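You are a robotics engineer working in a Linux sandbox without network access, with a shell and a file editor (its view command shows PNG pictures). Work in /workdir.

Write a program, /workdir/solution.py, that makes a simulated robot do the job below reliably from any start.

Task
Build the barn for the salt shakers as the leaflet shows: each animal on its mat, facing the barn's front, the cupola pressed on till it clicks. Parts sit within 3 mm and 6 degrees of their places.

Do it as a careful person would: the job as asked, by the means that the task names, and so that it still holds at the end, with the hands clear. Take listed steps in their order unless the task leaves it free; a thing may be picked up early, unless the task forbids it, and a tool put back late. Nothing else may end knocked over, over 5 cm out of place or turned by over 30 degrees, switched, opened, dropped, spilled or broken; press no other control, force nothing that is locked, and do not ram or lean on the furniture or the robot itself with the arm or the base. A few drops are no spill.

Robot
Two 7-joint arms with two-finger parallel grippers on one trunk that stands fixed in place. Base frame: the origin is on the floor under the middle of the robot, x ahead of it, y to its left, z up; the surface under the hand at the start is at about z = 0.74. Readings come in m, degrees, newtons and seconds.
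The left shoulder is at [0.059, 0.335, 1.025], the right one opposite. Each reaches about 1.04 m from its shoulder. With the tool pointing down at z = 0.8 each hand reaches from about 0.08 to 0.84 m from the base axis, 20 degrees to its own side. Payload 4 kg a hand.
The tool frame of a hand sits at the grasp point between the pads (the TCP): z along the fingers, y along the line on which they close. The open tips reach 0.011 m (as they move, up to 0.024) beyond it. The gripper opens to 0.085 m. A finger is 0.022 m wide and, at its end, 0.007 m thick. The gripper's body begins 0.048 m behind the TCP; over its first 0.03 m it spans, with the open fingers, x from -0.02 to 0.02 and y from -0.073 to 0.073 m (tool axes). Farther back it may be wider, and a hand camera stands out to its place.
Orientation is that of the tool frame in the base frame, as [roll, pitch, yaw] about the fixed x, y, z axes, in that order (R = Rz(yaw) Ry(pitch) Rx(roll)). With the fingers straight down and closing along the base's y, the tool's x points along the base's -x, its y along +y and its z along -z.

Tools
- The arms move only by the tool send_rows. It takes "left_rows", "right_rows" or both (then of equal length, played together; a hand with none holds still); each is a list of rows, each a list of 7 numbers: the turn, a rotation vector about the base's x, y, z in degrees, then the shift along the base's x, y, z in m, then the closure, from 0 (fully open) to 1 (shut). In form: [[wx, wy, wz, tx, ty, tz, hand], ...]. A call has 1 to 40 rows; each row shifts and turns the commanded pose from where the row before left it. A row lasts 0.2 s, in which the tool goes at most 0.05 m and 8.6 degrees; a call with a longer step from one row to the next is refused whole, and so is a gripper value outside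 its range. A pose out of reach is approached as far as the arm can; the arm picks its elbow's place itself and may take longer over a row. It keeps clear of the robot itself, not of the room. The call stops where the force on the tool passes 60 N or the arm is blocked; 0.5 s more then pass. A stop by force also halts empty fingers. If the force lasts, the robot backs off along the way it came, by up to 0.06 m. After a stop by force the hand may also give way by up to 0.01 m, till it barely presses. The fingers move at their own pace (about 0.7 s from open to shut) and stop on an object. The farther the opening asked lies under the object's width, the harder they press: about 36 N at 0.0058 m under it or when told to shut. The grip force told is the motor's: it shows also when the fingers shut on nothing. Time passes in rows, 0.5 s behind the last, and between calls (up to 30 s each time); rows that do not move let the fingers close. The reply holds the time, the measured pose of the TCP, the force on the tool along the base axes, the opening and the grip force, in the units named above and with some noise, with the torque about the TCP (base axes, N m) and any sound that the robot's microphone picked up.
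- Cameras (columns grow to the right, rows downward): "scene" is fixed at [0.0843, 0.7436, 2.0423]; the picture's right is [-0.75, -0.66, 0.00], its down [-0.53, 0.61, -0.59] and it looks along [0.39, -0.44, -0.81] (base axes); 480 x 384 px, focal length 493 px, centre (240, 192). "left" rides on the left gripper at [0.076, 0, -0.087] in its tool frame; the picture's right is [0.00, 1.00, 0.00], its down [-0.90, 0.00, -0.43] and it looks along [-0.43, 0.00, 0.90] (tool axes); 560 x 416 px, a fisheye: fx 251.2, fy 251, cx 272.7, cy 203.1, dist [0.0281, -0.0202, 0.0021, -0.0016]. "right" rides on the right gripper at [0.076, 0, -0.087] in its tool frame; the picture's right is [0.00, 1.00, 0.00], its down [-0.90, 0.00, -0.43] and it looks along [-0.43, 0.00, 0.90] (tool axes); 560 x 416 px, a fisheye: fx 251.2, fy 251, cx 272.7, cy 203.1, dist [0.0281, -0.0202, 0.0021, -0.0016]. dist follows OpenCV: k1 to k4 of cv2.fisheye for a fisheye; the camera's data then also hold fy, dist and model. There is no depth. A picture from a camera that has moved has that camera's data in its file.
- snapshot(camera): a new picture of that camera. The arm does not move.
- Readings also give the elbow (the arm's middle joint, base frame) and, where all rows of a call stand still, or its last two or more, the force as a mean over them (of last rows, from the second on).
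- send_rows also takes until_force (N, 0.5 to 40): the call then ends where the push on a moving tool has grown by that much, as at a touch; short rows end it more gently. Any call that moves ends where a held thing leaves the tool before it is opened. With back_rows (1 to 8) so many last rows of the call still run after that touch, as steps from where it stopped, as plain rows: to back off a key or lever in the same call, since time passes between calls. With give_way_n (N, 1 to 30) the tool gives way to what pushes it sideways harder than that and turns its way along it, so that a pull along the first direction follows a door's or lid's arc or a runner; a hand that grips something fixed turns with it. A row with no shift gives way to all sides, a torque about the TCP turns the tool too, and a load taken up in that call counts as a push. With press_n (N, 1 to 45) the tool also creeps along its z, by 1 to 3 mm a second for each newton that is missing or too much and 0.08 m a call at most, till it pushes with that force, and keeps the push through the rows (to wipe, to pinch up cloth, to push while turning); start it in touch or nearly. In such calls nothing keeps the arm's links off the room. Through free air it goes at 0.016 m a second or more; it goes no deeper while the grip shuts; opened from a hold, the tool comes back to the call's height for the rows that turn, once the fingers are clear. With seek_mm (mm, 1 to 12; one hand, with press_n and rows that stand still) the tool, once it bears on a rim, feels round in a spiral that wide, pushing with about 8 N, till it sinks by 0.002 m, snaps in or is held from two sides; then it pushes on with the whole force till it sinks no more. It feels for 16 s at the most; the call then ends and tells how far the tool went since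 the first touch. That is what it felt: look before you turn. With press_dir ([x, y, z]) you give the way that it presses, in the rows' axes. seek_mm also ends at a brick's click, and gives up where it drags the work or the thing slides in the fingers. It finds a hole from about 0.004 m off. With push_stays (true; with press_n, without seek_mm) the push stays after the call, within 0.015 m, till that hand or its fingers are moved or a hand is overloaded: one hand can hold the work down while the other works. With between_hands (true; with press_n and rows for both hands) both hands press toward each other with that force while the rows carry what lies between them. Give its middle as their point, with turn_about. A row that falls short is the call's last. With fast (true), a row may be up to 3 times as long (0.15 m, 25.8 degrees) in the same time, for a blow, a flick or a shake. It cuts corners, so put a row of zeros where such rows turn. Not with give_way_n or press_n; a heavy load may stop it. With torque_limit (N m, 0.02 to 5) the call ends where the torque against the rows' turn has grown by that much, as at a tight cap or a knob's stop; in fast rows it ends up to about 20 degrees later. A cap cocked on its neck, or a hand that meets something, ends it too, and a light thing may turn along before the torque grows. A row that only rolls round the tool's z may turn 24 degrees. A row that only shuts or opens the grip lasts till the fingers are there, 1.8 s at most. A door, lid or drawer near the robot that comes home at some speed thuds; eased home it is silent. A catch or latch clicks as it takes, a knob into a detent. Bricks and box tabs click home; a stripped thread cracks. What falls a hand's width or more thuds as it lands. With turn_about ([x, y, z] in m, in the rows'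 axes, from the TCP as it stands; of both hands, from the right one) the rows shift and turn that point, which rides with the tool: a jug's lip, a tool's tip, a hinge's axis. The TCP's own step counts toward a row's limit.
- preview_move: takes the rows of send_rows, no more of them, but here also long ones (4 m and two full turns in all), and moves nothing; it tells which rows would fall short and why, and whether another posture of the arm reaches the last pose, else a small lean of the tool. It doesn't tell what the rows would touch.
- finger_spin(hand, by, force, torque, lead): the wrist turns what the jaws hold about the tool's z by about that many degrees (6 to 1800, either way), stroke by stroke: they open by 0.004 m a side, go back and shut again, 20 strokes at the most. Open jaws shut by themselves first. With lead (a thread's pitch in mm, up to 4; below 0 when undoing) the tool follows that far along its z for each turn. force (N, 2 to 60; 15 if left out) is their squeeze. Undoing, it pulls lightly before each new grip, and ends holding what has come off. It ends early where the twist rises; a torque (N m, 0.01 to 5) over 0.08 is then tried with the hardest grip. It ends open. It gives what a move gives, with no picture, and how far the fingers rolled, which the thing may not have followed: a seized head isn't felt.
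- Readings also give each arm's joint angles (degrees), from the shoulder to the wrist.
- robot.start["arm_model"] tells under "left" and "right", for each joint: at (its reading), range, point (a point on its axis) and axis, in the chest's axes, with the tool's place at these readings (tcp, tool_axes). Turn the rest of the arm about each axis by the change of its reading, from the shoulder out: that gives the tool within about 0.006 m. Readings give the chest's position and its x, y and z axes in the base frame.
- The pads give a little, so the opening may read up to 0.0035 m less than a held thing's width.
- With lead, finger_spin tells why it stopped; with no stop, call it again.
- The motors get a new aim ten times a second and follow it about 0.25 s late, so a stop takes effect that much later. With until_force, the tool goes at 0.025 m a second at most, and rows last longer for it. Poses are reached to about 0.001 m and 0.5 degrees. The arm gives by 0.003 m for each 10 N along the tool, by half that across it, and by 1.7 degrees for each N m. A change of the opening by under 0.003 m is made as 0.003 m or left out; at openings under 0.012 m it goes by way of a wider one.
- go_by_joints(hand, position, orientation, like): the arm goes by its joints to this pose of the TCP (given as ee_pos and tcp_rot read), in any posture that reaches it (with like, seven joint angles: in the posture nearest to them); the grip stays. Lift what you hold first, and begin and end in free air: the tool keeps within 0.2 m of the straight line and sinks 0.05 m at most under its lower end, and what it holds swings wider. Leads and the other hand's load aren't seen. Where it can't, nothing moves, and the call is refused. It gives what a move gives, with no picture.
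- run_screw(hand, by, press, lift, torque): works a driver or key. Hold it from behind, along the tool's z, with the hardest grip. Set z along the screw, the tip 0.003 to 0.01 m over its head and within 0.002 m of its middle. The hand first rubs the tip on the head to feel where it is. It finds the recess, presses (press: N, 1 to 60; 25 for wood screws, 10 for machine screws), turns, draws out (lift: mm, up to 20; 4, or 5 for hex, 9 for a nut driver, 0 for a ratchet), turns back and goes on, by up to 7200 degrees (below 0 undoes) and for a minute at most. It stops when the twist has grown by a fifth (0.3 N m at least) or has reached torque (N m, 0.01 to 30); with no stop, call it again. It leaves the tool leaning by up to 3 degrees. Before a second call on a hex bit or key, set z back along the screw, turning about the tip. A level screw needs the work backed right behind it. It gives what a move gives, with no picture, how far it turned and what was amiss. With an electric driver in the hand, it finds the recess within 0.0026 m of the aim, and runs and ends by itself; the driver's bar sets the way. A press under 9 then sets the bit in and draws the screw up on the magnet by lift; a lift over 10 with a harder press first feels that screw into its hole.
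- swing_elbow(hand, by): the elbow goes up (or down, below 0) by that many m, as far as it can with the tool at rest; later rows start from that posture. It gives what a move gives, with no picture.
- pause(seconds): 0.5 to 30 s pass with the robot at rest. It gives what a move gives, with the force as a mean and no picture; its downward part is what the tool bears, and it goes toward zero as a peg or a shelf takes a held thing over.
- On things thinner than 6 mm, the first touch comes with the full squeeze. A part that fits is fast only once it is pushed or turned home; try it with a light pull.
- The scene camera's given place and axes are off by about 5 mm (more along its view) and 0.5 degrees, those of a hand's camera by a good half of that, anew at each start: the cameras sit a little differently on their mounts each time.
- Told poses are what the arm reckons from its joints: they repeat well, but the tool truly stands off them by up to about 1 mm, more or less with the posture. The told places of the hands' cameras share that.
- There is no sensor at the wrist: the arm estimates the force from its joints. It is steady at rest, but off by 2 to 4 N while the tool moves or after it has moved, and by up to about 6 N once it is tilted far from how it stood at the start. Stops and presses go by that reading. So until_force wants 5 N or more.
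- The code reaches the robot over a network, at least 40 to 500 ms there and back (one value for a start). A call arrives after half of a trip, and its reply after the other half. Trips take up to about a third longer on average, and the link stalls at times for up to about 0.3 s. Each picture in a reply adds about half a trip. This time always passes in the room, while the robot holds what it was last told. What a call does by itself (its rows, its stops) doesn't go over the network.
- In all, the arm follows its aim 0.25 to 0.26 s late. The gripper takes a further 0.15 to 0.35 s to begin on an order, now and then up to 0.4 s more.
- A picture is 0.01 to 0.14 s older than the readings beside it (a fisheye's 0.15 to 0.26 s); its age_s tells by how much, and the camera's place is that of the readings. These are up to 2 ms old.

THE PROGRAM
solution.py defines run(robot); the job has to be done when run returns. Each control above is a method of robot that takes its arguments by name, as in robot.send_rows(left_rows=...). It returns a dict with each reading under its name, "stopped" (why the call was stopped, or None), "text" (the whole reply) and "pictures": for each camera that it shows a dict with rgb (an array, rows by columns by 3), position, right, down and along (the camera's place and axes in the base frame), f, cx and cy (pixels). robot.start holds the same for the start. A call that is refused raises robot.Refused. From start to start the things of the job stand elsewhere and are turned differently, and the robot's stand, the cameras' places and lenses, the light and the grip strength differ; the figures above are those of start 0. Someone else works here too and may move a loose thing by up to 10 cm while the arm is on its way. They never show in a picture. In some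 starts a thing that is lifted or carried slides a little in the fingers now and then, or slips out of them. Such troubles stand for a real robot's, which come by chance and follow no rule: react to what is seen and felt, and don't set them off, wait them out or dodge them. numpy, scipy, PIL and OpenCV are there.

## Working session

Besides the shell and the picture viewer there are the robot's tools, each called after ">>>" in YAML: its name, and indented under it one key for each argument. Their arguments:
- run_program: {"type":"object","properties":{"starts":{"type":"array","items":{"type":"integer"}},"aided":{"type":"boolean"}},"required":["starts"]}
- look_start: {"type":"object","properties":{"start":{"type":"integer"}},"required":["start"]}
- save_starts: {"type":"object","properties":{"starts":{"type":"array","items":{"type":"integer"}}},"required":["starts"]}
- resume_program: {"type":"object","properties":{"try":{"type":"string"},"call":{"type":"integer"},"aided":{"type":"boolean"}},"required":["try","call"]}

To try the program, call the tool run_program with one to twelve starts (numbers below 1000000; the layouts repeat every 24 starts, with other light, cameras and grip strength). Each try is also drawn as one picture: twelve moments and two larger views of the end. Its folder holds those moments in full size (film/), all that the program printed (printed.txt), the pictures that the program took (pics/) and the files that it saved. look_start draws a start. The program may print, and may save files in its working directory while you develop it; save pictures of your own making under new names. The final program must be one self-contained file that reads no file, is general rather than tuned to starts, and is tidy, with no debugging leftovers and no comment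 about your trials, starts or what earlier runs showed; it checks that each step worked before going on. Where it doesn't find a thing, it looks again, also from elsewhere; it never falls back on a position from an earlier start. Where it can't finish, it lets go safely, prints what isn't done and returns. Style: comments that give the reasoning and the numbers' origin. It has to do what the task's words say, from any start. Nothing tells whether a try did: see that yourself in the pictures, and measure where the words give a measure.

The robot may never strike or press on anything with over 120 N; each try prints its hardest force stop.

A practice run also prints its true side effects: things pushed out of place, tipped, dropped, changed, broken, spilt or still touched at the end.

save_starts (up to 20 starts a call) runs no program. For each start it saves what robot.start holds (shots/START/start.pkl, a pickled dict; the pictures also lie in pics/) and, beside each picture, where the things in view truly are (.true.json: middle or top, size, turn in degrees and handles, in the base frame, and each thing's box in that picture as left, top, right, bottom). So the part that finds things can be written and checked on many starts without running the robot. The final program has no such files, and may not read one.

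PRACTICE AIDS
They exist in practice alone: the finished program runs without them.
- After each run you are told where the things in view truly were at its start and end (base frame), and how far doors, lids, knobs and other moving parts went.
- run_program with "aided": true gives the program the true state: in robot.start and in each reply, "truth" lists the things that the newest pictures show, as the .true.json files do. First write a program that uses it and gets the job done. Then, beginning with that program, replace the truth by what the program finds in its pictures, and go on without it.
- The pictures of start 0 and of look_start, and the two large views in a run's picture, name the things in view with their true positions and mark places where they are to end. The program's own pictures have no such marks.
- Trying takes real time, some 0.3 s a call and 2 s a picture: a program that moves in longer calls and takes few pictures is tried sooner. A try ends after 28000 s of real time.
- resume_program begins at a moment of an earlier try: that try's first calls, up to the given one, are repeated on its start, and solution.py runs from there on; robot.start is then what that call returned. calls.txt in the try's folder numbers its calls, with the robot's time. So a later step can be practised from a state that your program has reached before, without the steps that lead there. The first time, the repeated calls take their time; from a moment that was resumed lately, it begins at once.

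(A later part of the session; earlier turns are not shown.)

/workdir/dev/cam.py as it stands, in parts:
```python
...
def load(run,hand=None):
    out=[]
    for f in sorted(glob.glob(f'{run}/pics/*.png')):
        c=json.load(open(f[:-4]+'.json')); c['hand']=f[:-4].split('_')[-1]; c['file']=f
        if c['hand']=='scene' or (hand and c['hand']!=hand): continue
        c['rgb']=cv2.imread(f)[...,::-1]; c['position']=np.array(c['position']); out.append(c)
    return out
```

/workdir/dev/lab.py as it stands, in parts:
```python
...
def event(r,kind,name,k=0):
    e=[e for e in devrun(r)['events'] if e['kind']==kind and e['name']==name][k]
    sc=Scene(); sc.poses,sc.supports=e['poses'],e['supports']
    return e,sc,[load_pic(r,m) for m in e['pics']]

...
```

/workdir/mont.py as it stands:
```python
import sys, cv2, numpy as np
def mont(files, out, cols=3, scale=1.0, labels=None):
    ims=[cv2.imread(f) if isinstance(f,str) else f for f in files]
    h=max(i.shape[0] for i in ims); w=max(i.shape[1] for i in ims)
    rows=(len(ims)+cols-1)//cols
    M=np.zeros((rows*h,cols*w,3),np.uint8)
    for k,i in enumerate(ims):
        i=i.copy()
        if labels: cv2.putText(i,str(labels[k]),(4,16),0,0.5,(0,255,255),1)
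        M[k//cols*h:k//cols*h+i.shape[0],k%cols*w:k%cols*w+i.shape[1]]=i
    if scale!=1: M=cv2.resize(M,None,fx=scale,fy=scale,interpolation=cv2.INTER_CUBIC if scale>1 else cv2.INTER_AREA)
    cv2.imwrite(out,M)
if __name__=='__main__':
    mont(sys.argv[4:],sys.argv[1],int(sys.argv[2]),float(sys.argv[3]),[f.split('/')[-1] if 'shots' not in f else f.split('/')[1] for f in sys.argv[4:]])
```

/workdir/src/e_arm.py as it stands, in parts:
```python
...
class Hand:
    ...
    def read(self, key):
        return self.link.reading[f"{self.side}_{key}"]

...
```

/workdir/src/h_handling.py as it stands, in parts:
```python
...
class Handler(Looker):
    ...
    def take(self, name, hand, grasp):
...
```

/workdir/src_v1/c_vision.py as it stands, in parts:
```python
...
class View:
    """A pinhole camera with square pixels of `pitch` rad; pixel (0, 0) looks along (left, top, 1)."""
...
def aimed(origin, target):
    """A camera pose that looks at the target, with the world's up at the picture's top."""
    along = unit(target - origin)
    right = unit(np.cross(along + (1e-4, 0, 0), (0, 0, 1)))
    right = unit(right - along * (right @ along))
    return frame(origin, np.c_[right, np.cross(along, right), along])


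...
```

>>> run_program:
  starts: [15,10,4,33]
  aided: true

```text
start 15: the program ran to its end; ended at 1215 s after 484 calls; force stops 0; side effects: none; picture: runs/019_start15/film.png
truly, at the start (base frame, m): barn base middle [0.56, -0.045, 0.75], turned -84.0 degrees; back wall middle [0.662, 0.27, 0.796], turned -96.0 degrees; end wall middle [0.568, 0.335, 0.8], turned -96.0 degrees; end wall middle [0.557, 0.225, 0.8], turned -96.0 degrees; stall divider middle [0.519, 0.34, 0.776], turned -96.0 degrees; stall divider middle [0.507, 0.231, 0.776], turned -96.0 degrees; stall gate middle [0.473, 0.388, 0.765], turned -96.0 degrees; stall gate middle [0.463, 0.291, 0.765], turned -96.0 degrees; stall gate middle [0.453, 0.193, 0.765], turned -96.0 degrees; barn gable middle [0.612, 0.275, 0.805], turned -96.0 degrees; loft rail middle [0.413, 0.296, 0.762], turned -96.0 degrees; loft floor middle [0.49, -0.392, 0.76], turned 87.0 degrees; barn roof middle [0.707, -0.353, 0.819], turned 77.0 degrees; weather vane middle [0.712, -0.127, 0.745], turned -17.0 degrees; farm cow shaker middle [0.38, -0.107, 0.77], turned 61.0 degrees; farm pig shaker middle [0.445, 0.085, 0.759], turned 6.0 degrees
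truly, at the end (base frame, m): barn base middle [0.56, -0.045, 0.75], turned -84.0 degrees; back wall middle [0.606, -0.041, 0.8], turned -84.0 degrees; end wall middle [0.552, 0.079, 0.804], turned 6.0 degrees; end wall middle [0.578, -0.168, 0.804], turned -174.0 degrees; stall divider middle [0.56, -0.003, 0.78], turned -174.0 degrees; stall divider middle [0.57, -0.085, 0.78], turned -174.0 degrees; stall gate middle [0.513, 0.034, 0.769], turned -84.0 degrees; stall gate middle [0.521, -0.049, 0.769], turned -84.0 degrees; stall gate middle [0.53, -0.132, 0.769], turned -84.0 degrees; loft rail middle [0.527, -0.048, 0.868], turned -84.0 degrees; loft floor middle [0.565, -0.044, 0.87], turned 96.0 degrees; barn roof middle [0.565, -0.045, 0.931], turned 96.0 degrees; weather vane middle [0.566, -0.046, 1.044], turned -84.0 degrees; farm cow shaker middle [0.55, 0.039, 0.79], turned -83.0 degrees; farm rabbit shaker middle [0.571, -0.127, 0.796], turned -83.0 degrees; cupola middle [0.565, -0.045, 1.019], turned -38.0 degrees
Setback with the cow: the cow is not where it was.
The barn is built.
calls 484 t 1214 cpu 147

start 10: the program ran to its end; ended at 764 s after 208 calls; force stops 0; side effects: none; picture: runs/019_start10/film.png
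truly, at the start (base frame, m): barn base middle [0.758, -0.12, 0.75], turned -147.0 degrees; back wall middle [0.806, 0.23, 0.796], turned -93.0 degrees; end wall middle [0.709, 0.291, 0.8], turned -93.0 degrees; end wall middle [0.703, 0.181, 0.8], turned -93.0 degrees; stall divider middle [0.659, 0.294, 0.776], turned -93.0 degrees; stall divider middle [0.653, 0.184, 0.776], turned -93.0 degrees; stall gate middle [0.612, 0.34, 0.765], turned -93.0 degrees; stall gate middle [0.606, 0.242, 0.765], turned -93.0 degrees; stall gate middle [0.6, 0.144, 0.765], turned -93.0 degrees; barn gable middle [0.756, 0.233, 0.805], turned -93.0 degrees; loft rail middle [0.556, 0.245, 0.762], turned -93.0 degrees; loft floor middle [0.625, -0.433, 0.76], turned -89.0 degrees; barn roof middle [0.844, -0.413, 0.819], turned 139.0 degrees; weather vane middle [0.477, 0.17, 0.745], turned -80.0 degrees; farm cow shaker middle [0.495, -0.095, 0.77], turned -81.0 degrees; farm pig shaker middle [0.539, 0.014, 0.759], turned -16.0 degrees
truly, at the end (base frame, m): barn base middle [0.61, -0.087, 0.75], turned -90.0 degrees; back wall middle [0.656, -0.087, 0.8], turned -90.0 degrees; end wall middle [0.695, 0.296, 0.799], turned -94.0 degrees; end wall middle [0.696, 0.174, 0.801], turned -86.0 degrees; stall divider middle [0.664, 0.298, 0.776], turned -94.0 degrees; stall divider middle [0.656, 0.189, 0.776], turned -94.0 degrees; stall gate middle [0.621, 0.344, 0.765], turned -94.0 degrees; stall gate middle [0.61, 0.247, 0.765], turned -94.0 degrees; stall gate middle [0.604, 0.149, 0.765], turned -94.0 degrees; barn gable middle [0.735, 0.239, 0.802], turned -94.0 degrees; loft rail middle [0.561, 0.251, 0.762], turned -94.0 degrees; loft floor middle [0.625, -0.433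, 0.76], turned -89.0 degrees; barn roof middle [0.844, -0.413, 0.819], turned 139.0 degrees; weather vane middle [0.477, 0.17, 0.745], turned -80.0 degrees; farm cow shaker middle [0.495, -0.095, 0.77], turned -81.0 degrees; farm pig shaker middle [0.468, 0.014, 0.759], turned -90.0 degrees
Setback with the base: the pig is not where it was.
Setback with the right end wall: the rack is not where it was.
Setback with the right end wall: the fingers met something on their way to the right end wall.
Setback with the right end wall: the fingers met something on their way to the right end wall.
Setback with the right end wall: the fingers met something on their way to the right end wall.
Setback with the right end wall: the right end wall is not where it was.
Setback with the right end wall: the right end wall has no grasp that takes it to its place.
Setback with the right end wall: the right end wall has no grasp that takes it to its place.
Setback with the right end wall: the right end wall has no grasp that takes it to its place.
Setback with the right end wall: the right end wall has no grasp that takes it to its place.
Setback with the right end wall: the right end wall has no grasp that takes it to its place.
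Not done: the right end wall, the left end wall, the cow, the pig, the rabbit, the right divider, the left divider, the right gate, the middle gate, the left gate, the loft, the gable, the hen, the owl, the rail, the roof, the cupola, the vane, the cupola's click.
calls 208 t 764 cpu 862

start 4: the program ran to its end; ended at 1951 s after 714 calls; force stops 0; side effects: none; picture: runs/019_start4/film.png
truly, at the start (base frame, m): barn base middle [0.872, -0.087, 0.75], turned 127.0 degrees; back wall middle [0.714, 0.297, 0.796], turned -78.0 degrees; end wall middle [0.604, 0.329, 0.8], turned -78.0 degrees; end wall middle [0.628, 0.222, 0.8], turned -78.0 degrees; stall divider middle [0.555, 0.319, 0.776], turned -78.0 degrees; stall divider middle [0.579, 0.211, 0.776], turned -78.0 degrees; stall gate middle [0.497, 0.35, 0.765], turned -78.0 degrees; stall gate middle [0.518, 0.254, 0.765], turned -78.0 degrees; stall gate middle [0.539, 0.159, 0.765], turned -78.0 degrees; barn gable middle [0.665, 0.286, 0.805], turned -78.0 degrees; loft rail middle [0.469, 0.244, 0.762], turned -78.0 degrees; loft floor middle [0.631, -0.381, 0.76], turned -97.0 degrees; barn roof middle [0.82, -0.408, 0.819], turned -77.0 degrees; weather vane middle [0.616, -0.151, 0.745], turned -103.0 degrees; farm cow shaker middle [0.591, 0.041, 0.77], turned -113.0 degrees; farm pig shaker middle [0.47, -0.052, 0.759], turned 43.0 degrees
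truly, at the end (base frame, m): barn base middle [0.591, -0.055, 0.75], turned -80.0 degrees; back wall middle [0.636, -0.047, 0.8], turned -80.0 degrees; end wall middle [0.575, 0.068, 0.804], turned 10.0 degrees; end wall middle [0.617, -0.178, 0.804], turned -170.0 degrees; stall divider middle [0.588, -0.014, 0.78], turned -170.0 degrees; stall divider middle [0.603, -0.095, 0.78], turned 9.0 degrees; stall gate middle [0.538, 0.02, 0.769], turned -80.0 degrees; stall gate middle [0.552, -0.062, 0.769], turned -80.0 degrees; stall gate middle [0.566, -0.143, 0.769], turned -80.0 degrees; barn gable middle [0.634, -0.049, 0.911], turned -80.0 degrees; loft rail middle [0.559, -0.061, 0.868], turned -80.0 degrees; loft floor middle [0.596, -0.055, 0.87], turned -80.0 degrees; barn roof middle [0.597, -0.055, 0.931], turned -80.0 degrees; weather vane middle [0.597, -0.057, 1.044], turned -80.0 degrees; farm pig shaker middle [0.59, -0.056, 0.779], turned -80.0 degrees; farm rabbit shaker middle [0.609, -0.137, 0.796], turned -80.0 degrees
Setback with the base: the cow is not where it was.
Setback with the base: the base has slipped out of the fingers.
Setback with the right divider: the right divider is not where it was.
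Setback with the left divider: the left divider is not where it was.
Setback with the gable: the gable has slipped out of the fingers.
Setback with the hen: the hen is not quite in its place.
The barn is built.
calls 714 t 1951 cpu 208

start 33: the program ran to its end; ended at 1634 s after 635 calls; force stops 0; side effects: none; picture: runs/019_start33/film.png
truly, at the start (base frame, m): barn base middle [0.73, -0.06, 0.75], turned -179.0 degrees; back wall middle [0.781, 0.347, 0.796], turned -108.0 degrees; end wall middle [0.703, 0.43, 0.8], turned -108.0 degrees; end wall middle [0.669, 0.325, 0.8], turned -108.0 degrees; stall divider middle [0.656, 0.446, 0.776], turned -108.0 degrees; stall divider middle [0.622, 0.341, 0.776], turned -108.0 degrees; stall gate middle [0.621, 0.502, 0.765], turned -108.0 degrees; stall gate middle [0.591, 0.409, 0.765], turned -108.0 degrees; stall gate middle [0.561, 0.315, 0.765], turned -108.0 degrees; barn gable middle [0.734, 0.362, 0.805], turned -108.0 degrees; loft rail middle [0.543, 0.424, 0.762], turned -108.0 degrees; loft floor middle [0.597, -0.323, 0.76], turned -90.0 degrees; barn roof middle [0.783, -0.39, 0.819], turned 85.0 degrees; weather vane middle [0.72, 0.121, 0.745], turned -104.0 degrees; farm cow shaker middle [0.645, 0.088, 0.77], turned -120.0 degrees; farm pig shaker middle [0.563, 0.047, 0.759], turned -68.0 degrees
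truly, at the end (base frame, m): barn base middle [0.53, 0.006, 0.75], turned -90.0 degrees; back wall middle [0.577, 0.005, 0.8], turned -90.0 degrees; end wall middle [0.535, 0.13, 0.804], turned -180.0 degrees; end wall middle [0.535, -0.119, 0.804], turned 0.0 degrees; stall gate middle [0.491, 0.089, 0.769], turned -90.0 degrees; stall gate middle [0.491, 0.006, 0.769], turned -90.0 degrees; stall gate middle [0.491, -0.078, 0.769], turned -90.0 degrees; loft rail middle [0.497, 0.005, 0.868], turned -90.0 degrees; loft floor middle [0.535, 0.005, 0.87], turned 90.0 degrees; barn roof middle [0.536, 0.006, 0.931], turned 90.0 degrees; weather vane middle [0.536, 0.005, 1.044], turned -90.0 degrees; farm hen shaker middle [0.533, 0.045, 0.893], turned -90.0 degrees; farm owl shaker middle [0.537, -0.034, 0.896], turned -90.0 degrees; cupola middle [0.536, 0.006, 1.019], turned 21.0 degrees
Setback with the base: the cow is not where it was.
Setback with the right divider: the right divider is not where it was.
Setback with the left divider: the left divider is not where it was.
Setback with the left divider: the left divider is not where it was.
The barn is built.
calls 635 t 1634 cpu 180
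```

```bash
cd /workdir; grep -v "   \. " runs/019_start10/log.txt | sed -n '12,200p' | cut -c1-160 | head -120
```

```text
  23   53.7 search vane () p0.67 (array([484.6, 172.1, 746.2, -79. ]), array([ 0. ,  1. , -0.2])) cpu 7
  23   53.7 ===== lay_base
  23   53.7 plan pig ('0.0', 'left', None) cpu 0
  26   94.2 refit pig True p0.67 moved [ 1.  -0.4  0.   1. ] at [540.4  17.7 740.  -15.7]
  26   94.2 GRIP pig left tip [0.  2.  7.8] w 30.0 lean 0 open 50 margin 8.0
  29  100.1 refit pig False p0.38 moved [ 0.  0.  0. -0.] at [540.4  17.7 740.  -15.7]
  31  103.7 !! grip the pig is not where it was
  31  103.7 !! lay_base the pig is not where it was
  31  103.7 !!!!! RECOVER base the pig is not where it was
  41  132.0 shows cow True p0.69
  41  132.0 search pig ([],) p0.75 (array([540.2,  18.1, 740. , -15.5]), array([0., 0., 1.])) cpu 1
  41  132.0 ===== lay_base
  41  132.0 plan pig ('0.0', 'left', None) cpu 0
  44  144.1 refit pig True p0.73 moved [-0.1  0.6  0.  -0.7] at [540.2  18.7 740.  -16.1]
  44  144.1 GRIP pig left tip [-0.   2.   7.8] w 30.0 lean 0 open 50 margin 8.0
  47  149.9 refit pig True p0.45 moved [-0.1 -0.5  0.   1.2] at [540.   18.2 740.  -14.9]
  55  167.2 measure pig views [55, 54] p0.29 NOT SEEN
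  55  167.2 measure pig views [55, 54] p0.24 NOT SEEN
  57  173.8 lower True above 0.1
  63  188.9 refit pig True p0.70 moved [ 1.   0.1  0.  -0.4] at [473.1  14.1 740.  -90.3]
  63  188.9 plan base ('1.1', 'right', None) cpu 0
  67  205.8 refit base True p0.95 moved [ 0.1  0.   0.  -0.1] at [ 758.  -120.1  760.  -147.1]
  67  205.8 GRIP base right tip [ 0.   3.3 -4.7] w 74.2 lean 12 open 76 margin 8.0
  70  211.9 refit base True p0.91 moved [-0.2  0.2  0.   0. ] at [ 758.2 -120.1  760.  -147.1]
  81  234.5 measure base views [81, 80] p0.92 shift [-0.1 -0.5  0.   0.1  0.1 -0.1] rel 
  83  240.9 lower True above 0.1
  87  247.1 refit base True p0.94 moved [-0.6 -0.4  0.   0.3] at [610.  -85.1 760.  -89.5]
  87  247.1 ===== back wall
  87  247.1 plan back wall ('2.6', 'left', None) cpu 0
  91  261.1 refit rack True p0.78 moved [-0.6  0.5  0.  -0.1] at [681.2 237.6 756.  -93.5]
  91  261.1 shows back wall True p0.90
  91  261.1 GRIP back wall left tip [-30.    1.2  73.1] w 11.5 lean 10 open 32 margin 8.0
  94  267.4 refit rack True p0.81 moved [-0.1  0.   0.  -0. ] at [681.3 237.8 756.  -93.5]
  94  267.4 shows back wall True p0.89
 103  295.9 refit base True p0.91 moved [-0.1  0.4  0.  -0.1] at [610.5 -85.  760.  -89.6]
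 103  295.9 measure back wall views [103, 102] p0.90 shift [-0.6 -1.   0.2 -0.   0.1 -0. ] rel [ 0.1 -3.  26.7 -0.1 -0.1 -0.2]
 106  309.7 lower True above 0.3
 107  309.7 refit base True p0.89 moved [ 1.6  0.1  0.  -0.1] at [610.6 -86.6 760.  -89.7]
 111  314.9 refit base True p0.91 moved [-0.  -0.2  0.   0.1] at [610.4 -86.6 760.  -89.7]
 111  314.9 measure back wall views [111, 110] p0.92 shift [ 0.3  0.6  0.2 -0.8 -0.4 -0.1] rel [-0.   0.6  0.3  0.5 -0.  -0.1]
 111  314.9 ===== right end wall
 111  314.9 plan right end wall ('1.4', 'left', None) cpu 0
 116  332.6 refit rack False p0.25 moved [ 0. -0.  0.  0.] at [681.3 237.8 756.  -93.5]
 116  332.6 !! fit_in the rack is not where it was
 116  332.6 !!!!! RECOVER right end wall the rack is not where it was
 125  357.4 search rack ([],) p0.61 (array([693.1, 237.3, 756. , -93.7]), array([0., 0., 1.])) cpu 2
 125  357.4 ===== right end wall
 125  357.4 plan right end wall ('1.6', 'left', None) cpu 0
 128  369.5 refit rack True p0.64 moved [ 0.1  0.   0.  -0. ] at [693.1 237.3 756.  -93.7]
 128  369.5 shows right end wall True p0.70
 128  369.5 GRIP right end wall left tip [ 3.5  0.  72.9] w 8.0 lean 30 open 28 margin 8.0
 132  379.0 !! grip the fingers met something on their way to the right end wall
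 132  379.0 !! fit_in the fingers met something on their way to the right end wall
 132  379.0 !!!!! RECOVER right end wall the fingers met something on their way to the right end wall
 134  385.2 ===== right end wall
 134  385.2 plan right end wall ('1.6', 'left', None) cpu 0
 136  390.7 refit rack True p0.54 moved [-0.3 -0.2  0.  -0.2] at [692.9 237.5 756.  -93.9]
 136  390.7 shows right end wall True p0.88
 136  390.7 GRIP right end wall left tip [ 3.5  0.  72.9] w 8.0 lean 30 open 28 margin 8.0
 140  400.5 !! grip the fingers met something on their way to the right end wall
 140  400.5 !! fit_in the fingers met something on their way to the right end wall
 140  400.5 !!!!! RECOVER right end wall the fingers met something on their way to the right end wall
 142  407.7 ===== right end wall
 142  407.7 plan right end wall ('1.6', 'left', None) cpu 0
 144  412.8 refit rack True p0.54 moved [-2.5 -0.9  0.   0.4] at [692.1 240.1 756.  -93.5]
 144  412.8 shows right end wall True p0.81
 144  412.8 GRIP right end wall left tip [-16.2   0.   62.2] w 8.0 lean 15 open 18 margin 5.0
 148  422.8 !! grip the fingers met something on their way to the right end wall
 148  422.8 !! fit_in the fingers met something on their way to the right end wall
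 148  422.8 !!!!! RECOVER right end wall the fingers met something on their way to the right end wall
 150  429.8 ===== right end wall
 150  429.8 plan right end wall ('1.6', 'left', None) cpu 0
 153  435.9 refit rack True p0.51 moved [-0.9 -6.4  0.  -0.5] at [685.8 241.5 756.  -94. ]
 153  435.9 shows right end wall False p-0.06
 153  435.9 !! fit_in the right end wall is not where it was
 153  435.9 !!!!! RECOVER right end wall the right end wall is not where it was
 163  464.2 shows gable False p0.10
 163  464.2 shows left end wall False p0.22
 163  464.2 shows left divider True p0.63
 163  464.2 shows right divider True p0.83
 163  464.2 shows middle gate True p0.77
 163  464.2 shows right gate True p0.78
 163  464.2 shows rail True p0.69
 163  464.2 search right end wall ((1,), ['gable', 'left end wall']) p0.32 (array([746.8, 285.6, 796.4, 136.3]), array([-1. , -0.1, -0.1])) cpu 6
 163  464.2 search right end wall ((2, 3), ['gable', 'left end wall']) p0.40 (array([751.4, 279.5, 779.4, -76.3]), array([-0.6,  0.4,  0.7])) cpu 12
 168  497.5 shows gable False p0.13
 168  497.5 shows left end wall False p0.23
 168  497.5 shows left divider True p0.60
 168  497.5 shows right divider True p0.83
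 168  497.5 shows middle gate True p0.69
 168  497.5 shows right gate True p0.78
 168  497.5 shows rail True p0.63
 168  497.5 search right end wall ((1,), ['gable', 'left end wall']) p0.35 (array([706. , 170.4, 751.8, -92.9]), array([0. , 0.2, 1. ])) cpu 11
 168  497.5 search right end wall ((2, 3), ['gable', 'left end wall']) p0.70 (array([688.4, 145.8, 835.6, -85.2]), array([-0.6, -0.2, -0.8])) cpu 21
 168  497.5 shows gable False p0.12
 168  497.5 search gable ((1,), ()) p0.45 (array([719.3, 249.5, 751.8, -68.6]), array([-0.1,  0.2,  1. ])) cpu 10
 168  497.5 search gable ((2, 3), ()) p0.39 (array([742.8, 215. , 822.8,  97. ]), array([ 0.6, -0.6, -0.5])) cpu 19
 168  497.5 shows left end wall False p0.27
 168  497.5 search left end wall ((1,), ()) p0.17 (array([758.5, 248.5, 763.4, -99.6]), array([-0.1,  0.2,  1. ])) cpu 9
 168  497.5 search left end wall ((2, 3), ()) p0.31 (array([716.7, 299.7, 751.4, -89.4]), array([-0.2,  0. ,  1. ])) cpu 17
 168  497.5 ===== right end wall
 168  497.5 plan right end wall None cpu 49
 168  497.5 plan right end wall None cpu 78
 168  497.5 !! fit_in the right end wall has no grasp that takes it to its place
 168  497.5 !!!!! RECOVER right end wall the right end wall has no grasp that takes it to its place
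 178  554.7 shows gable True p0.52
 178  554.7 shows left end wall False p0.06
 178  554.7 shows left divider True p0.80
 178  554.7 shows right divider True p0.84
 178  554.7 shows middle gate True p0.78
 178  554.7 shows right gate True p0.82
 178  554.7 shows rail True p0.67
 178  554.7 search right end wall ((1,), ['left end wall']) p0.79 (array([688.7, 145.9, 835.7,  94.4]), array([ 0.6,  0.2, -0.8])) cpu 5
 178  554.7 shows left end wall False p0.06
 178  554.7 search left end wall ((1,), ()) p0.53 (array([748. , 290.6, 796.8, 174. ]), array([ 1. , -0.3,  0. ])) cpu 6
 178  554.7 search left end wall ((2, 3), ()) p0.31 (array([719.5, 250.3, 830.1, -48.1]), array([-0.5, -0.7, -0.6])) cpu 10
 178  554.7 ===== right end wall
 178  554.7 plan right end wall None cpu 46
 178  554.7 plan right end wall None cpu 76
 178  554.7 !! fit_in the right end wall has no grasp that takes it to its place
```

View /workdir/runs/019_start10/film.png

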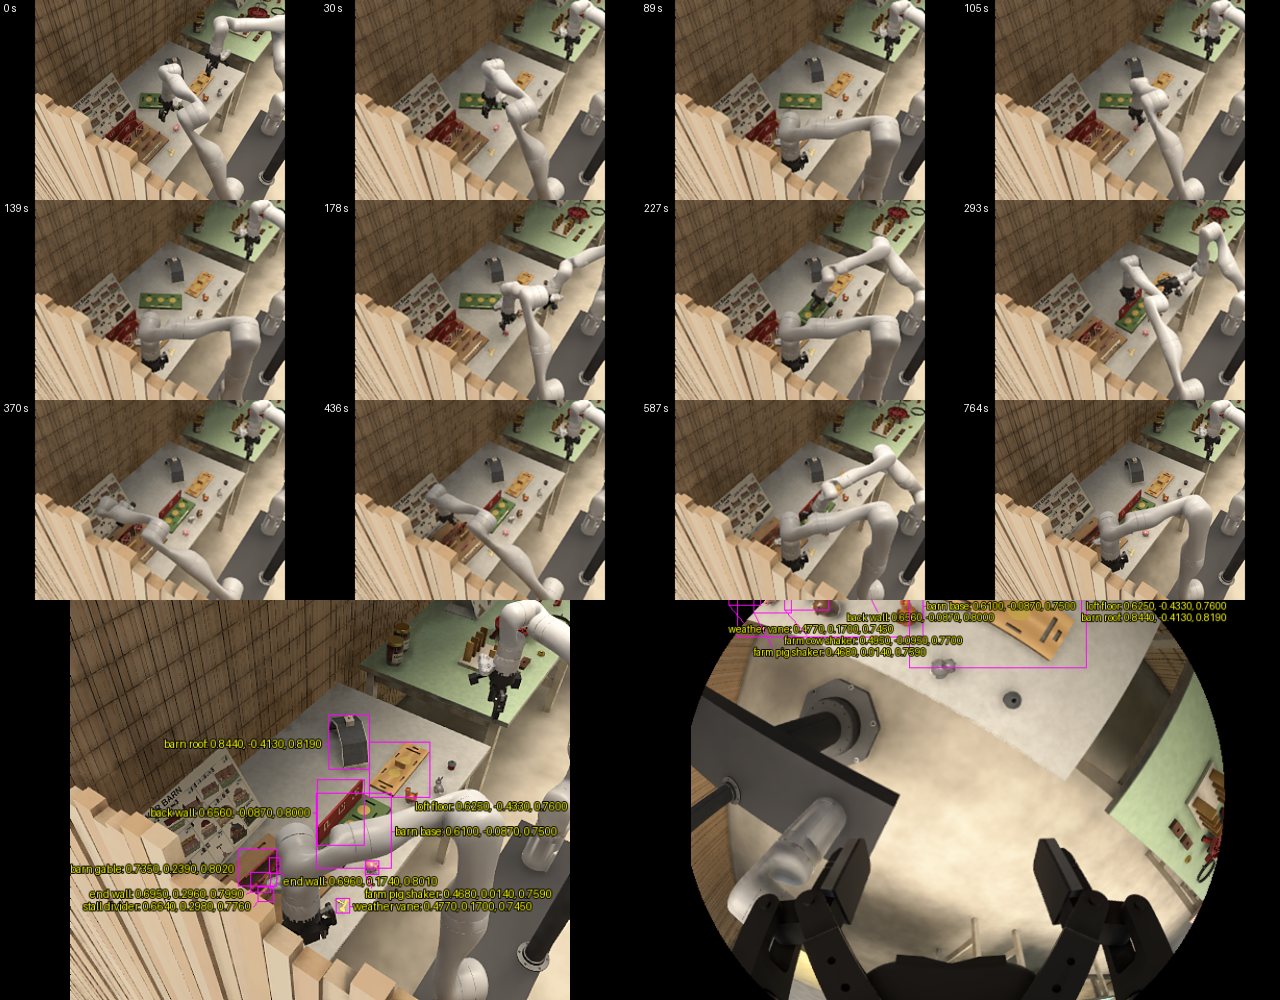

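```bash
cd /workdir && grep "   \. " runs/019_start10/log.txt | awk '$1>=88 && $1<=150' | cut -c1-230; cat > t.py <<'EOF'
import pickle,numpy as np
d=pickle.load(open('runs/019_start10/dev.pkl','rb'))['truth']
for k in ('barn gable','loft rail','back wall'):
    last=None
    for n,c,y in d[k]:
        if last is None or np.abs(c-last).max()>1.1: print(k,n,c,y); last=c
EOF
python t.py
```

```text
  88  254.3    . r 25  [ 371.5 -490.7 1110.5] F [ 1.6  1.1 -1.6] w85.2 q [-11   5  18  90  -2  86  60] 
  89  255.9    . r 4  [ 370.4 -489.6 1110.4] F [ 1.8  0.6 -1.3] w85.2 q [-11   5  18  90  -2  86  60] 
  90  261.1    . l 22  [791.7 259.2 922.7] F [ 0.8 -0.6  1.5] w31.5 q [  9  61  16  30 -15  80  92] 
  92  263.4    . l 4  [792.4 260.  922.7] F [1.  0.5 1.4] w31.5 q [  9  61  16  30 -15  80  92] 
  93  267.4    . l 16 {'until_force': 7} [803.7 260.  854.2] F [-1.5 -1.4  2.3] w31.5 q [  9  65  16  33 -15  73  93] 
  95  269.8    . l 1  [803.3 259.9 854.3] F [-1.4 -1.7  2.3] w8.1 q [  9  65  16  32 -15  74  93] 
  96  271.6    . l 5 {'until_force': 20} [804.2 260.3 870.1] F [-0.4  1.3 -2.4] w8.1 q [  9  65  15  31 -14  75  93] 
  97  277.5    . l 25  [ 620.   -33.  1002.6] F [-0.2  1.2  0.4] w8.1 q [ 35  59  17  18 -15 104  60] 
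  98  283.5    . l 26 {'until_force': 7} [653.  -55.5 884.9] F [0.2 0.9 0.4] w8.1 q [ 35  69  16  17 -15  94  60] 
  99  292.5    . r 40  [ 542.2 -229.8  890. ] F [-1.4  1.5  3.2] w85.2 q [ -14   47   13  127 -101   77  -99] 
 100  294.3    . r 5  [ 546.1 -223.3  884.3] F [-0.8  2.   3. ] w85.2 q [ -14   50   11  127 -103   79 -102] 
 101  295.9    . r 4  [ 547.1 -222.7  886.5] F [-1.2  2.   3.2] w85.2 q [ -14   49   11  127 -103   78 -103] 
 104  299.4    . l 4  [654.4 -55.8 884.4] F [-0.5 -1.1 -0.1] w8.1 q [ 35  70  16  16 -15  95  59] 
 105  302.2    . l 12 {'until_force': 8} [654.7 -55.9 868.3] F [-1.4  1.6  2. ] w8.1 q [ 35  69  16  20 -15  92  60] stopped in row 10 (left hand): the force on the tool changed by as much as was asked; the commanded pose now lies
 106  309.7    . l 15 {'press_n': 12, 'seek_mm': 3} [653.5 -57.5 858.6] F [ 1.4 -0.3  0.6] w8.1 q [ 36  68  16  25 -14  87  60] the left tool went since the first touch: [-0.0012, -0.0015, -0.0094] | stopped in row 15 (left hand):
 108  311.7    . l 1  [653.5 -57.5 858.6] F [ 1.1 -1.   0.5] w25.2 q [ 36  68  16  25 -14  87  60] 
 109  314.9    . l 12  [652.5 -57.2 927.9] F [-0.5 -0.5  0.9] w25.2 q [ 34  70  15   7 -14 102  57] 
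 112  325.6    . r 40  [ 374.8 -482.8 1106. ] F [-0.1  0.4 -0.9] w85.2 q [-12   4  17  91  -3  84  53] 
 113  327.5    . r 5  [ 370.6 -488.7 1112.2] F [ 1.3  1.  -1.1] w85.2 q [-12   4  17  90  -1  86  59] 
 114  329.1    . r 4  [ 370.4 -490.1 1110.2] F [ 1.   0.9 -0.4] w85.2 q [-12   5  17  90  -1  86  59] 
 115  332.6    . l 12  [705.  207.5 900.8] F [1.2 0.7 1.7] w21.9 q [ -3  57   0  49 -30  79 103] 
 117  335.2    . r pause  [ 370.4 -490.2 1110.1] F [ 1.1  1.9 -1. ] w85.2 q [-12   5  17  90  -1  86  59] 
 118  339.5    . l 18  [ 370.   490.2 1109.6] F [0.5 0.3 0.7] w85.2 q [-6  5 24 90 -2 86 60] 
 119  344.0    . l 16  [647.6 238.  942.6] F [-0.2 -0.2  1.7] w85.2 q [ 18  34  16  81 -12  52  20] 
 121  347.5    . l 10  [619.1 406.4 848.1] F [ 0.8 -0.1  1.3] w85.2 q [-24  40  -2  98 -45  38  52] 
 123  351.6    . l 15  [ 369.7  491.3 1110.1] F [1.6 2.3 1.1] w85.2 q [-20   5   9  90  -1  86  59] 
 124  357.4    . r 24  [540.1 141.4 872.3] F [ 1.5  1.2 -0.1] w85.2 q [ 42  48 -12  71  22  48  64] 
 126  365.1    . r 24  [ 370.2 -490.3 1109.8] F [ 1.1  1.8 -1. ] w85.2 q [-13   5  16  90  -2  86  60] 
 127  369.5    . l 18  [716.8 225.1 911.1] F [0.6 0.6 1.2] w27.9 q [ -9  60 -15  42 -17  82  98] 
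 129  371.8    . l 4  [716.8 225.1 911.1] F [0.7 0.6 1.2] w27.9 q [ -9  60 -15  42 -17  82  98] 
 130  375.1    . l 16 {'until_force': 7} [714.6 199.3 869.8] F [ 0.4 -0.8  4.2] w28.5 q [ -7  61 -13  47 -19  76  99] stopped in row 13 (left hand): the force on the tool changed by as much as was asked; the commanded pose now lie
 131  376.0    . l 1  [714.7 200.3 870. ] F [ 0.2 -2.3  4.1] w27.9 q [ -7  61 -13  47 -19  76  99] 
 132  379.0    . l 11  [716.5 224.7 911.7] F [ 0.6 -0.5  1.3] w28.5 q [ -9  60 -14  42 -18  82  98] 
 133  380.8    . r pause  [ 370.2 -490.2 1109.9] F [ 1.5  1.3 -1.1] w85.2 q [-13   5  16  90  -2  86  60] 
 134  385.2    . l 18  [ 370.6  490.4 1110.1] F [ 1.3 -0.8 -0.5] w85.2 q [-21   5   8  90   0  85  58] 
 135  390.7    . l 23  [718.1 224.7 910.6] F [ 1.  -1.   0.5] w27.9 q [  0  59  15  42 -42  88 -73] 
 137  393.1    . l 4  [718.1 224.7 910.6] F [ 1.  -1.   0.5] w27.9 q [  0  59  15  42 -42  88 -73] 
 138  396.4    . l 16 {'until_force': 7} [716.2 200.4 869.8] F [-0.1 -1.6  2.1] w27.9 q [  2  61  14  47 -42  81 -71] stopped in row 13 (left hand): the force on the tool changed by as much as was asked; the commanded pose now lie
 139  397.5    . l 1  [715.8 200.8 869.9] F [-0.3 -3.2  3.9] w27.9 q [  2  60  14  48 -42  81 -71] 
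 140  400.5    . l 11  [717.2 225.1 910.1] F [ 1.6 -1.6  1. ] w27.9 q [  0  59  14  43 -41  87 -73] 
 141  402.2    . r pause  [ 370.2 -490.2 1109.9] F [ 1.3  0.4 -2. ] w85.2 q [-13   5  16  90  -2  86  60] 
 142  407.7    . l 23  [ 369.6  491.  1110.6] F [ 0.8 -1.  -0.5] w84.9 q [-21   5   7  90   0  85  58] 
 143  412.8    . l 21  [716.6 222.2 909.3] F [-2.4  0.3 -0.3] w18.3 q [  7  57  16  42 -28  85 -81] 
 145  415.2    . l 4  [716.  225.  909.3] F [-0.5  0.   0.6] w18.3 q [  7  57  16  42 -28  84 -81] 
 146  418.9    . l 16 {'until_force': 7} [715.6 211.4 858.3] F [ 1.6  1.  -0.1] w20.4 q [  9  58  15  49 -29  76 -80] stopped in row 14 (left hand): the force on the tool changed by as much as was asked; the commanded pose now lie
 147  420.0    . l 1  [715.4 212.3 859. ] F [0.4 1.  1.9] w20.4 q [  9  59  15  48 -29  77 -80] 
 148  422.8    . l 10  [716.4 223.5 909.7] F [0.4 0.3 0.3] w17.7 q [  7  57  16  43 -28  84 -81] 
 149  424.5    . r pause  [ 370.2 -490.2 1109.9] F [ 1.   1.  -1.3] w85.2 q [-13   5  16  90  -2  86  60] 
 150  429.8    . l 21  [ 369.3  490.1 1110.3] F [0.7 0.9 1.3] w84.9 q [-22   4   6  90   0  86  58] 
barn gable 1 [756. 233. 805.] -93.0
barn gable 95 [748. 234. 804.] -94.0
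barn gable 132 [750. 234. 804.] -94.0
barn gable 140 [745. 237. 803.] -93.0
barn gable 146 [741. 238. 802.] -94.0
barn gable 148 [735. 239. 802.] -94.0
loft rail 1 [556. 245. 762.] -93.0
loft rail 95 [568. 245. 762.] -94.0
loft rail 140 [568. 247. 762.] -94.0
loft rail 148 [561. 251. 762.] -94.0
back wall 1 [806. 230. 796.] -93.0
back wall 95 [811. 230. 796.] -94.0
back wall 96 [812. 230. 812.] -94.0
back wall 97 [619. -63. 944.] -90.0
back wall 98 [653. -85. 826.] -90.0
back wall 105 [654. -86. 809.] -90.0
back wall 106 [655. -87. 800.] -90.0
```

```bash
cd /workdir && ls runs/019_start10/pics | grep png | tr '\n' ' ' | cut -c1-900; grep -n "def \|^class" dev/lab.py; cat > t.py <<'EOF'
exec(open('dev/lab.py').read())
e,S,P=event('019_start10','stock','rack',0)
c=S.poses['rack'][:3,3]+(30,0,40)
ims=[]
for p in P:
    v=View(aimed(p.camera[:3,3],c),1/400,-220/400,-180/400,440,360); ims.append(np.uint8(np.clip(v.take(p)[0][...,::-1]*1.3,0,255)))
cv2.imwrite('v/a.png',np.hstack(ims))
EOF
python t.py
```

```text
000_left.png 000_right.png 000_scene.png 010_left.png 013_left.png 017_left.png 021_right.png 024_right.png 028_right.png 030_right.png 034_left.png 039_left.png 047_left.png 049_left.png 055_right.png 059_left.png 063_left.png 072_right.png 073_left.png 082_right.png 083_left.png 088_right.png 091_right.png 103_left.png 104_right.png 110_left.png 111_right.png 116_left.png 119_left.png 129_right.png 130_left.png 135_left.png 138_right.png 139_left.png 145_left.png 149_left.png 152_left.png 155_right.png 159_left.png 168_left.png 177_left.png 187_left.png 191_left.png 193_left.png 198_right.png 202_left.png 204_left.png 209_left.png 212_left.png 215_right.png 220_left.png 222_left.png 225_right.png 230_left.png 232_left.png 236_right.png 241_left.png 243_left.png 247_right.png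 
8:def told_cam(c):
11:def d6(d): return frame(d[:3],spin(np.array(d[3:6],float)))
12:def to6(T): return np.r_[T[:3,3],Rotation.from_matrix(T[:3,:3]).as_rotvec(degrees=True)]
13:def survey_pics(n): return pickle.load(open(glob.glob(f'/workdir/runs/00[89]_start{n}/shots.pkl')[0],'rb'))
14:def shots(r): return pickle.load(open(f'/workdir/runs/{r}/shots.pkl','rb'))
15:def xyy(T): return np.array([*T[:3,3],heading(T)])
16:def view_of(pic,target,half,n):
19:def outline(view,things):
24:def overlay(pic,things,target,half,n=300,gamma=0.8,view=None,both=False,alpha=0.6):
29:def shape_fit(build,p0,sig,views,iters=6,times=2,verbose=True,step=None,blur=1.15,freeze=None):
33:    def rend(p,k,full=False):
62:def mk(c,n,blur=0.8):
65:def truth(S):
71:def tpose(t,z): return pose(t['centre'][0]*1000,t['centre'][1]*1000,z,t['yaw'])
73:class Snip:
75:    def __init__(s,src):
78:    def text(s,p,nd=None,marks=False):
83:    def make(s,p=None):
89:def snip_fit(sn,pics,poses,views,others=None,iters=4,times=2,blur=1.1):
90:    def build(p,k,v): return [(s,poses[k]@q) for s,q in sn.make(p)],(others[k] if others else [])+pics[k].riders,pics[k],v
92:def auto_view(pic,parts,T,c=1): return Match(pic,[(s,T@q) for s,q in parts],[],c).view
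93:def colours(pics,things_k,views):
103:def model_fit(name,pics,T0,rounds=2,freedom=(30,30,1,.5,.5,30),iters=2,times=1,others=None,joint=False,show=None):
116:def pix_ray(p,u,v):
120:def triang(obs):
124:def planar(p,T,w,h,res=0.25,step=10):
132:def layout(n):
139:def topmap(o,res=4,extra=()):
146:def mosaic(pics,res=4,z=740):
155:def devrun(r): return pickle.load(open(f'/workdir/runs/{r}/dev.pkl','rb'))
156:def load_pic(r,meta):
160:def event(r,kind,name,k=0):
165:def picfile(r,n):
169:def run_fit(src,names,runs,kinds=('measure',),maxpics=16,rounds=2,iters=2,freedom=(2,2,2,1.5,1.5,1.5),pick=None):
```

View /workdir/v/a.png

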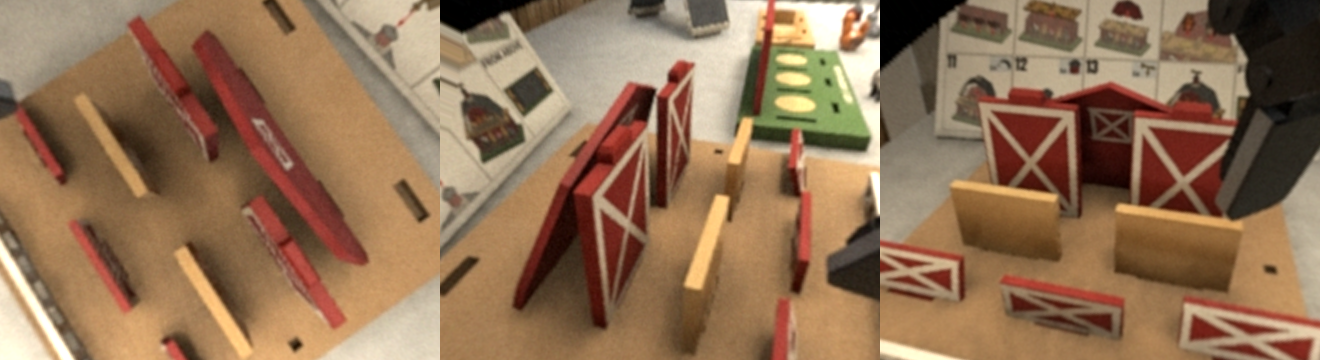

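```bash
cd /workdir && cat > dev/brief.py <<'EOF'
"python dev/brief.py RUN... : setbacks with context, low presences, final errors"
import sys,re,glob
for r in sys.argv[1:]:
  for d in sorted(glob.glob(f'/workdir/runs/{r}*')):
    L=[l.rstrip() for l in open(d+'/log.txt') if '   . ' not in l]; print('#####',d.split('/')[-1],L[-1][:12]); job=''
    for i,l in enumerate(L):
        if '=====' in l: job=l.split('===== ')[1]
        if 'RECOVER' in l:
            j=i
            while '!!' in L[j]: j-=1
            print('  ',L[j][:130]); print(l[:150])
EOF
python dev/brief.py 019_start15 019_start4 019_start33; for s in 15 4 33; do echo == $s; grep -a "NOT SEEN\|False" runs/019_start$s/log.txt | cut -c1-110; done
```

```text
##### 019_start15  482 1204.0 
     94  260.3 refit cow False p0.41 moved [ 0. -0.  0.  0.] at [ 374.3 -104.7  740.    62. ]
  96  263.5 !!!!! RECOVER cow the cow is not where it was
##### 019_start4  710 1936.0 
     29  100.0 refit cow False p0.27 moved [-0.  0.  0.  0.] at [ 596.6   37.9  740.  -114.3]
  31  103.6 !!!!! RECOVER base the cow is not where it was
    143  405.4 measure base views [143, 142] p0.81 shift [ 0.6 -0.5 -0.4  0.2 -0.1  0.1] rel
 146  413.3 !!!!! RECOVER base the base has slipped out of the fingers
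    296  799.9 shows right divider False p0.29
 298  803.8 !!!!! RECOVER right divider the right divider is not where it was
    338  920.9 shows left divider False p0.17
 340  924.7 !!!!! RECOVER left divider the left divider is not where it was
    473 1293.4 shows gable True p0.73
 477 1303.6 !!!!! RECOVER gable the gable has slipped out of the fingers
    547 1506.5 measure hen views [547, 546] p0.66 shift [ 1.4 -0.4  0.5  1.  -0.1  2. ] rel [ 1.9 -0.9  0.2  0.8 -0.3  1.9]
 547 1506.5 !!!!! RECOVER hen the hen is not quite in its place
##### 019_start33  632 1622.5 
     29   97.2 refit cow False p0.39 moved [0. 0. 0. 0.] at [ 649.1   85.6  740.  -120.1]
  31  100.4 !!!!! RECOVER base the cow is not where it was
    261  650.8 shows right divider False p0.35
 263  654.4 !!!!! RECOVER right divider the right divider is not where it was
    299  748.8 shows left divider False p0.42
 301  752.4 !!!!! RECOVER left divider the left divider is not where it was
    317  801.1 shows left divider False p0.09
 319  804.5 !!!!! RECOVER left divider the left divider is not where it was
== 15
  94  260.3 refit cow False p0.41 moved [ 0. -0.  0.  0.] at [ 374.3 -104.7  740.    62. ]
== 4
  29  100.0 refit cow False p0.27 moved [-0.  0.  0.  0.] at [ 596.6   37.9  740.  -114.3]
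 296  799.9 shows right divider False p0.29
 338  920.9 shows left divider False p0.17
== 33
  29   97.2 refit cow False p0.39 moved [0. 0. 0. 0.] at [ 649.1   85.6  740.  -120.1]
 261  650.8 shows right divider False p0.35
 299  748.8 shows left divider False p0.42
 317  801.1 shows left divider False p0.09
 438 1142.8 lower False above 3.7
 610 1566.4 measure vane views [609, 610] p0.38 NOT SEEN
 610 1566.4 measure vane views [609, 610] p0.38 NOT SEEN
```

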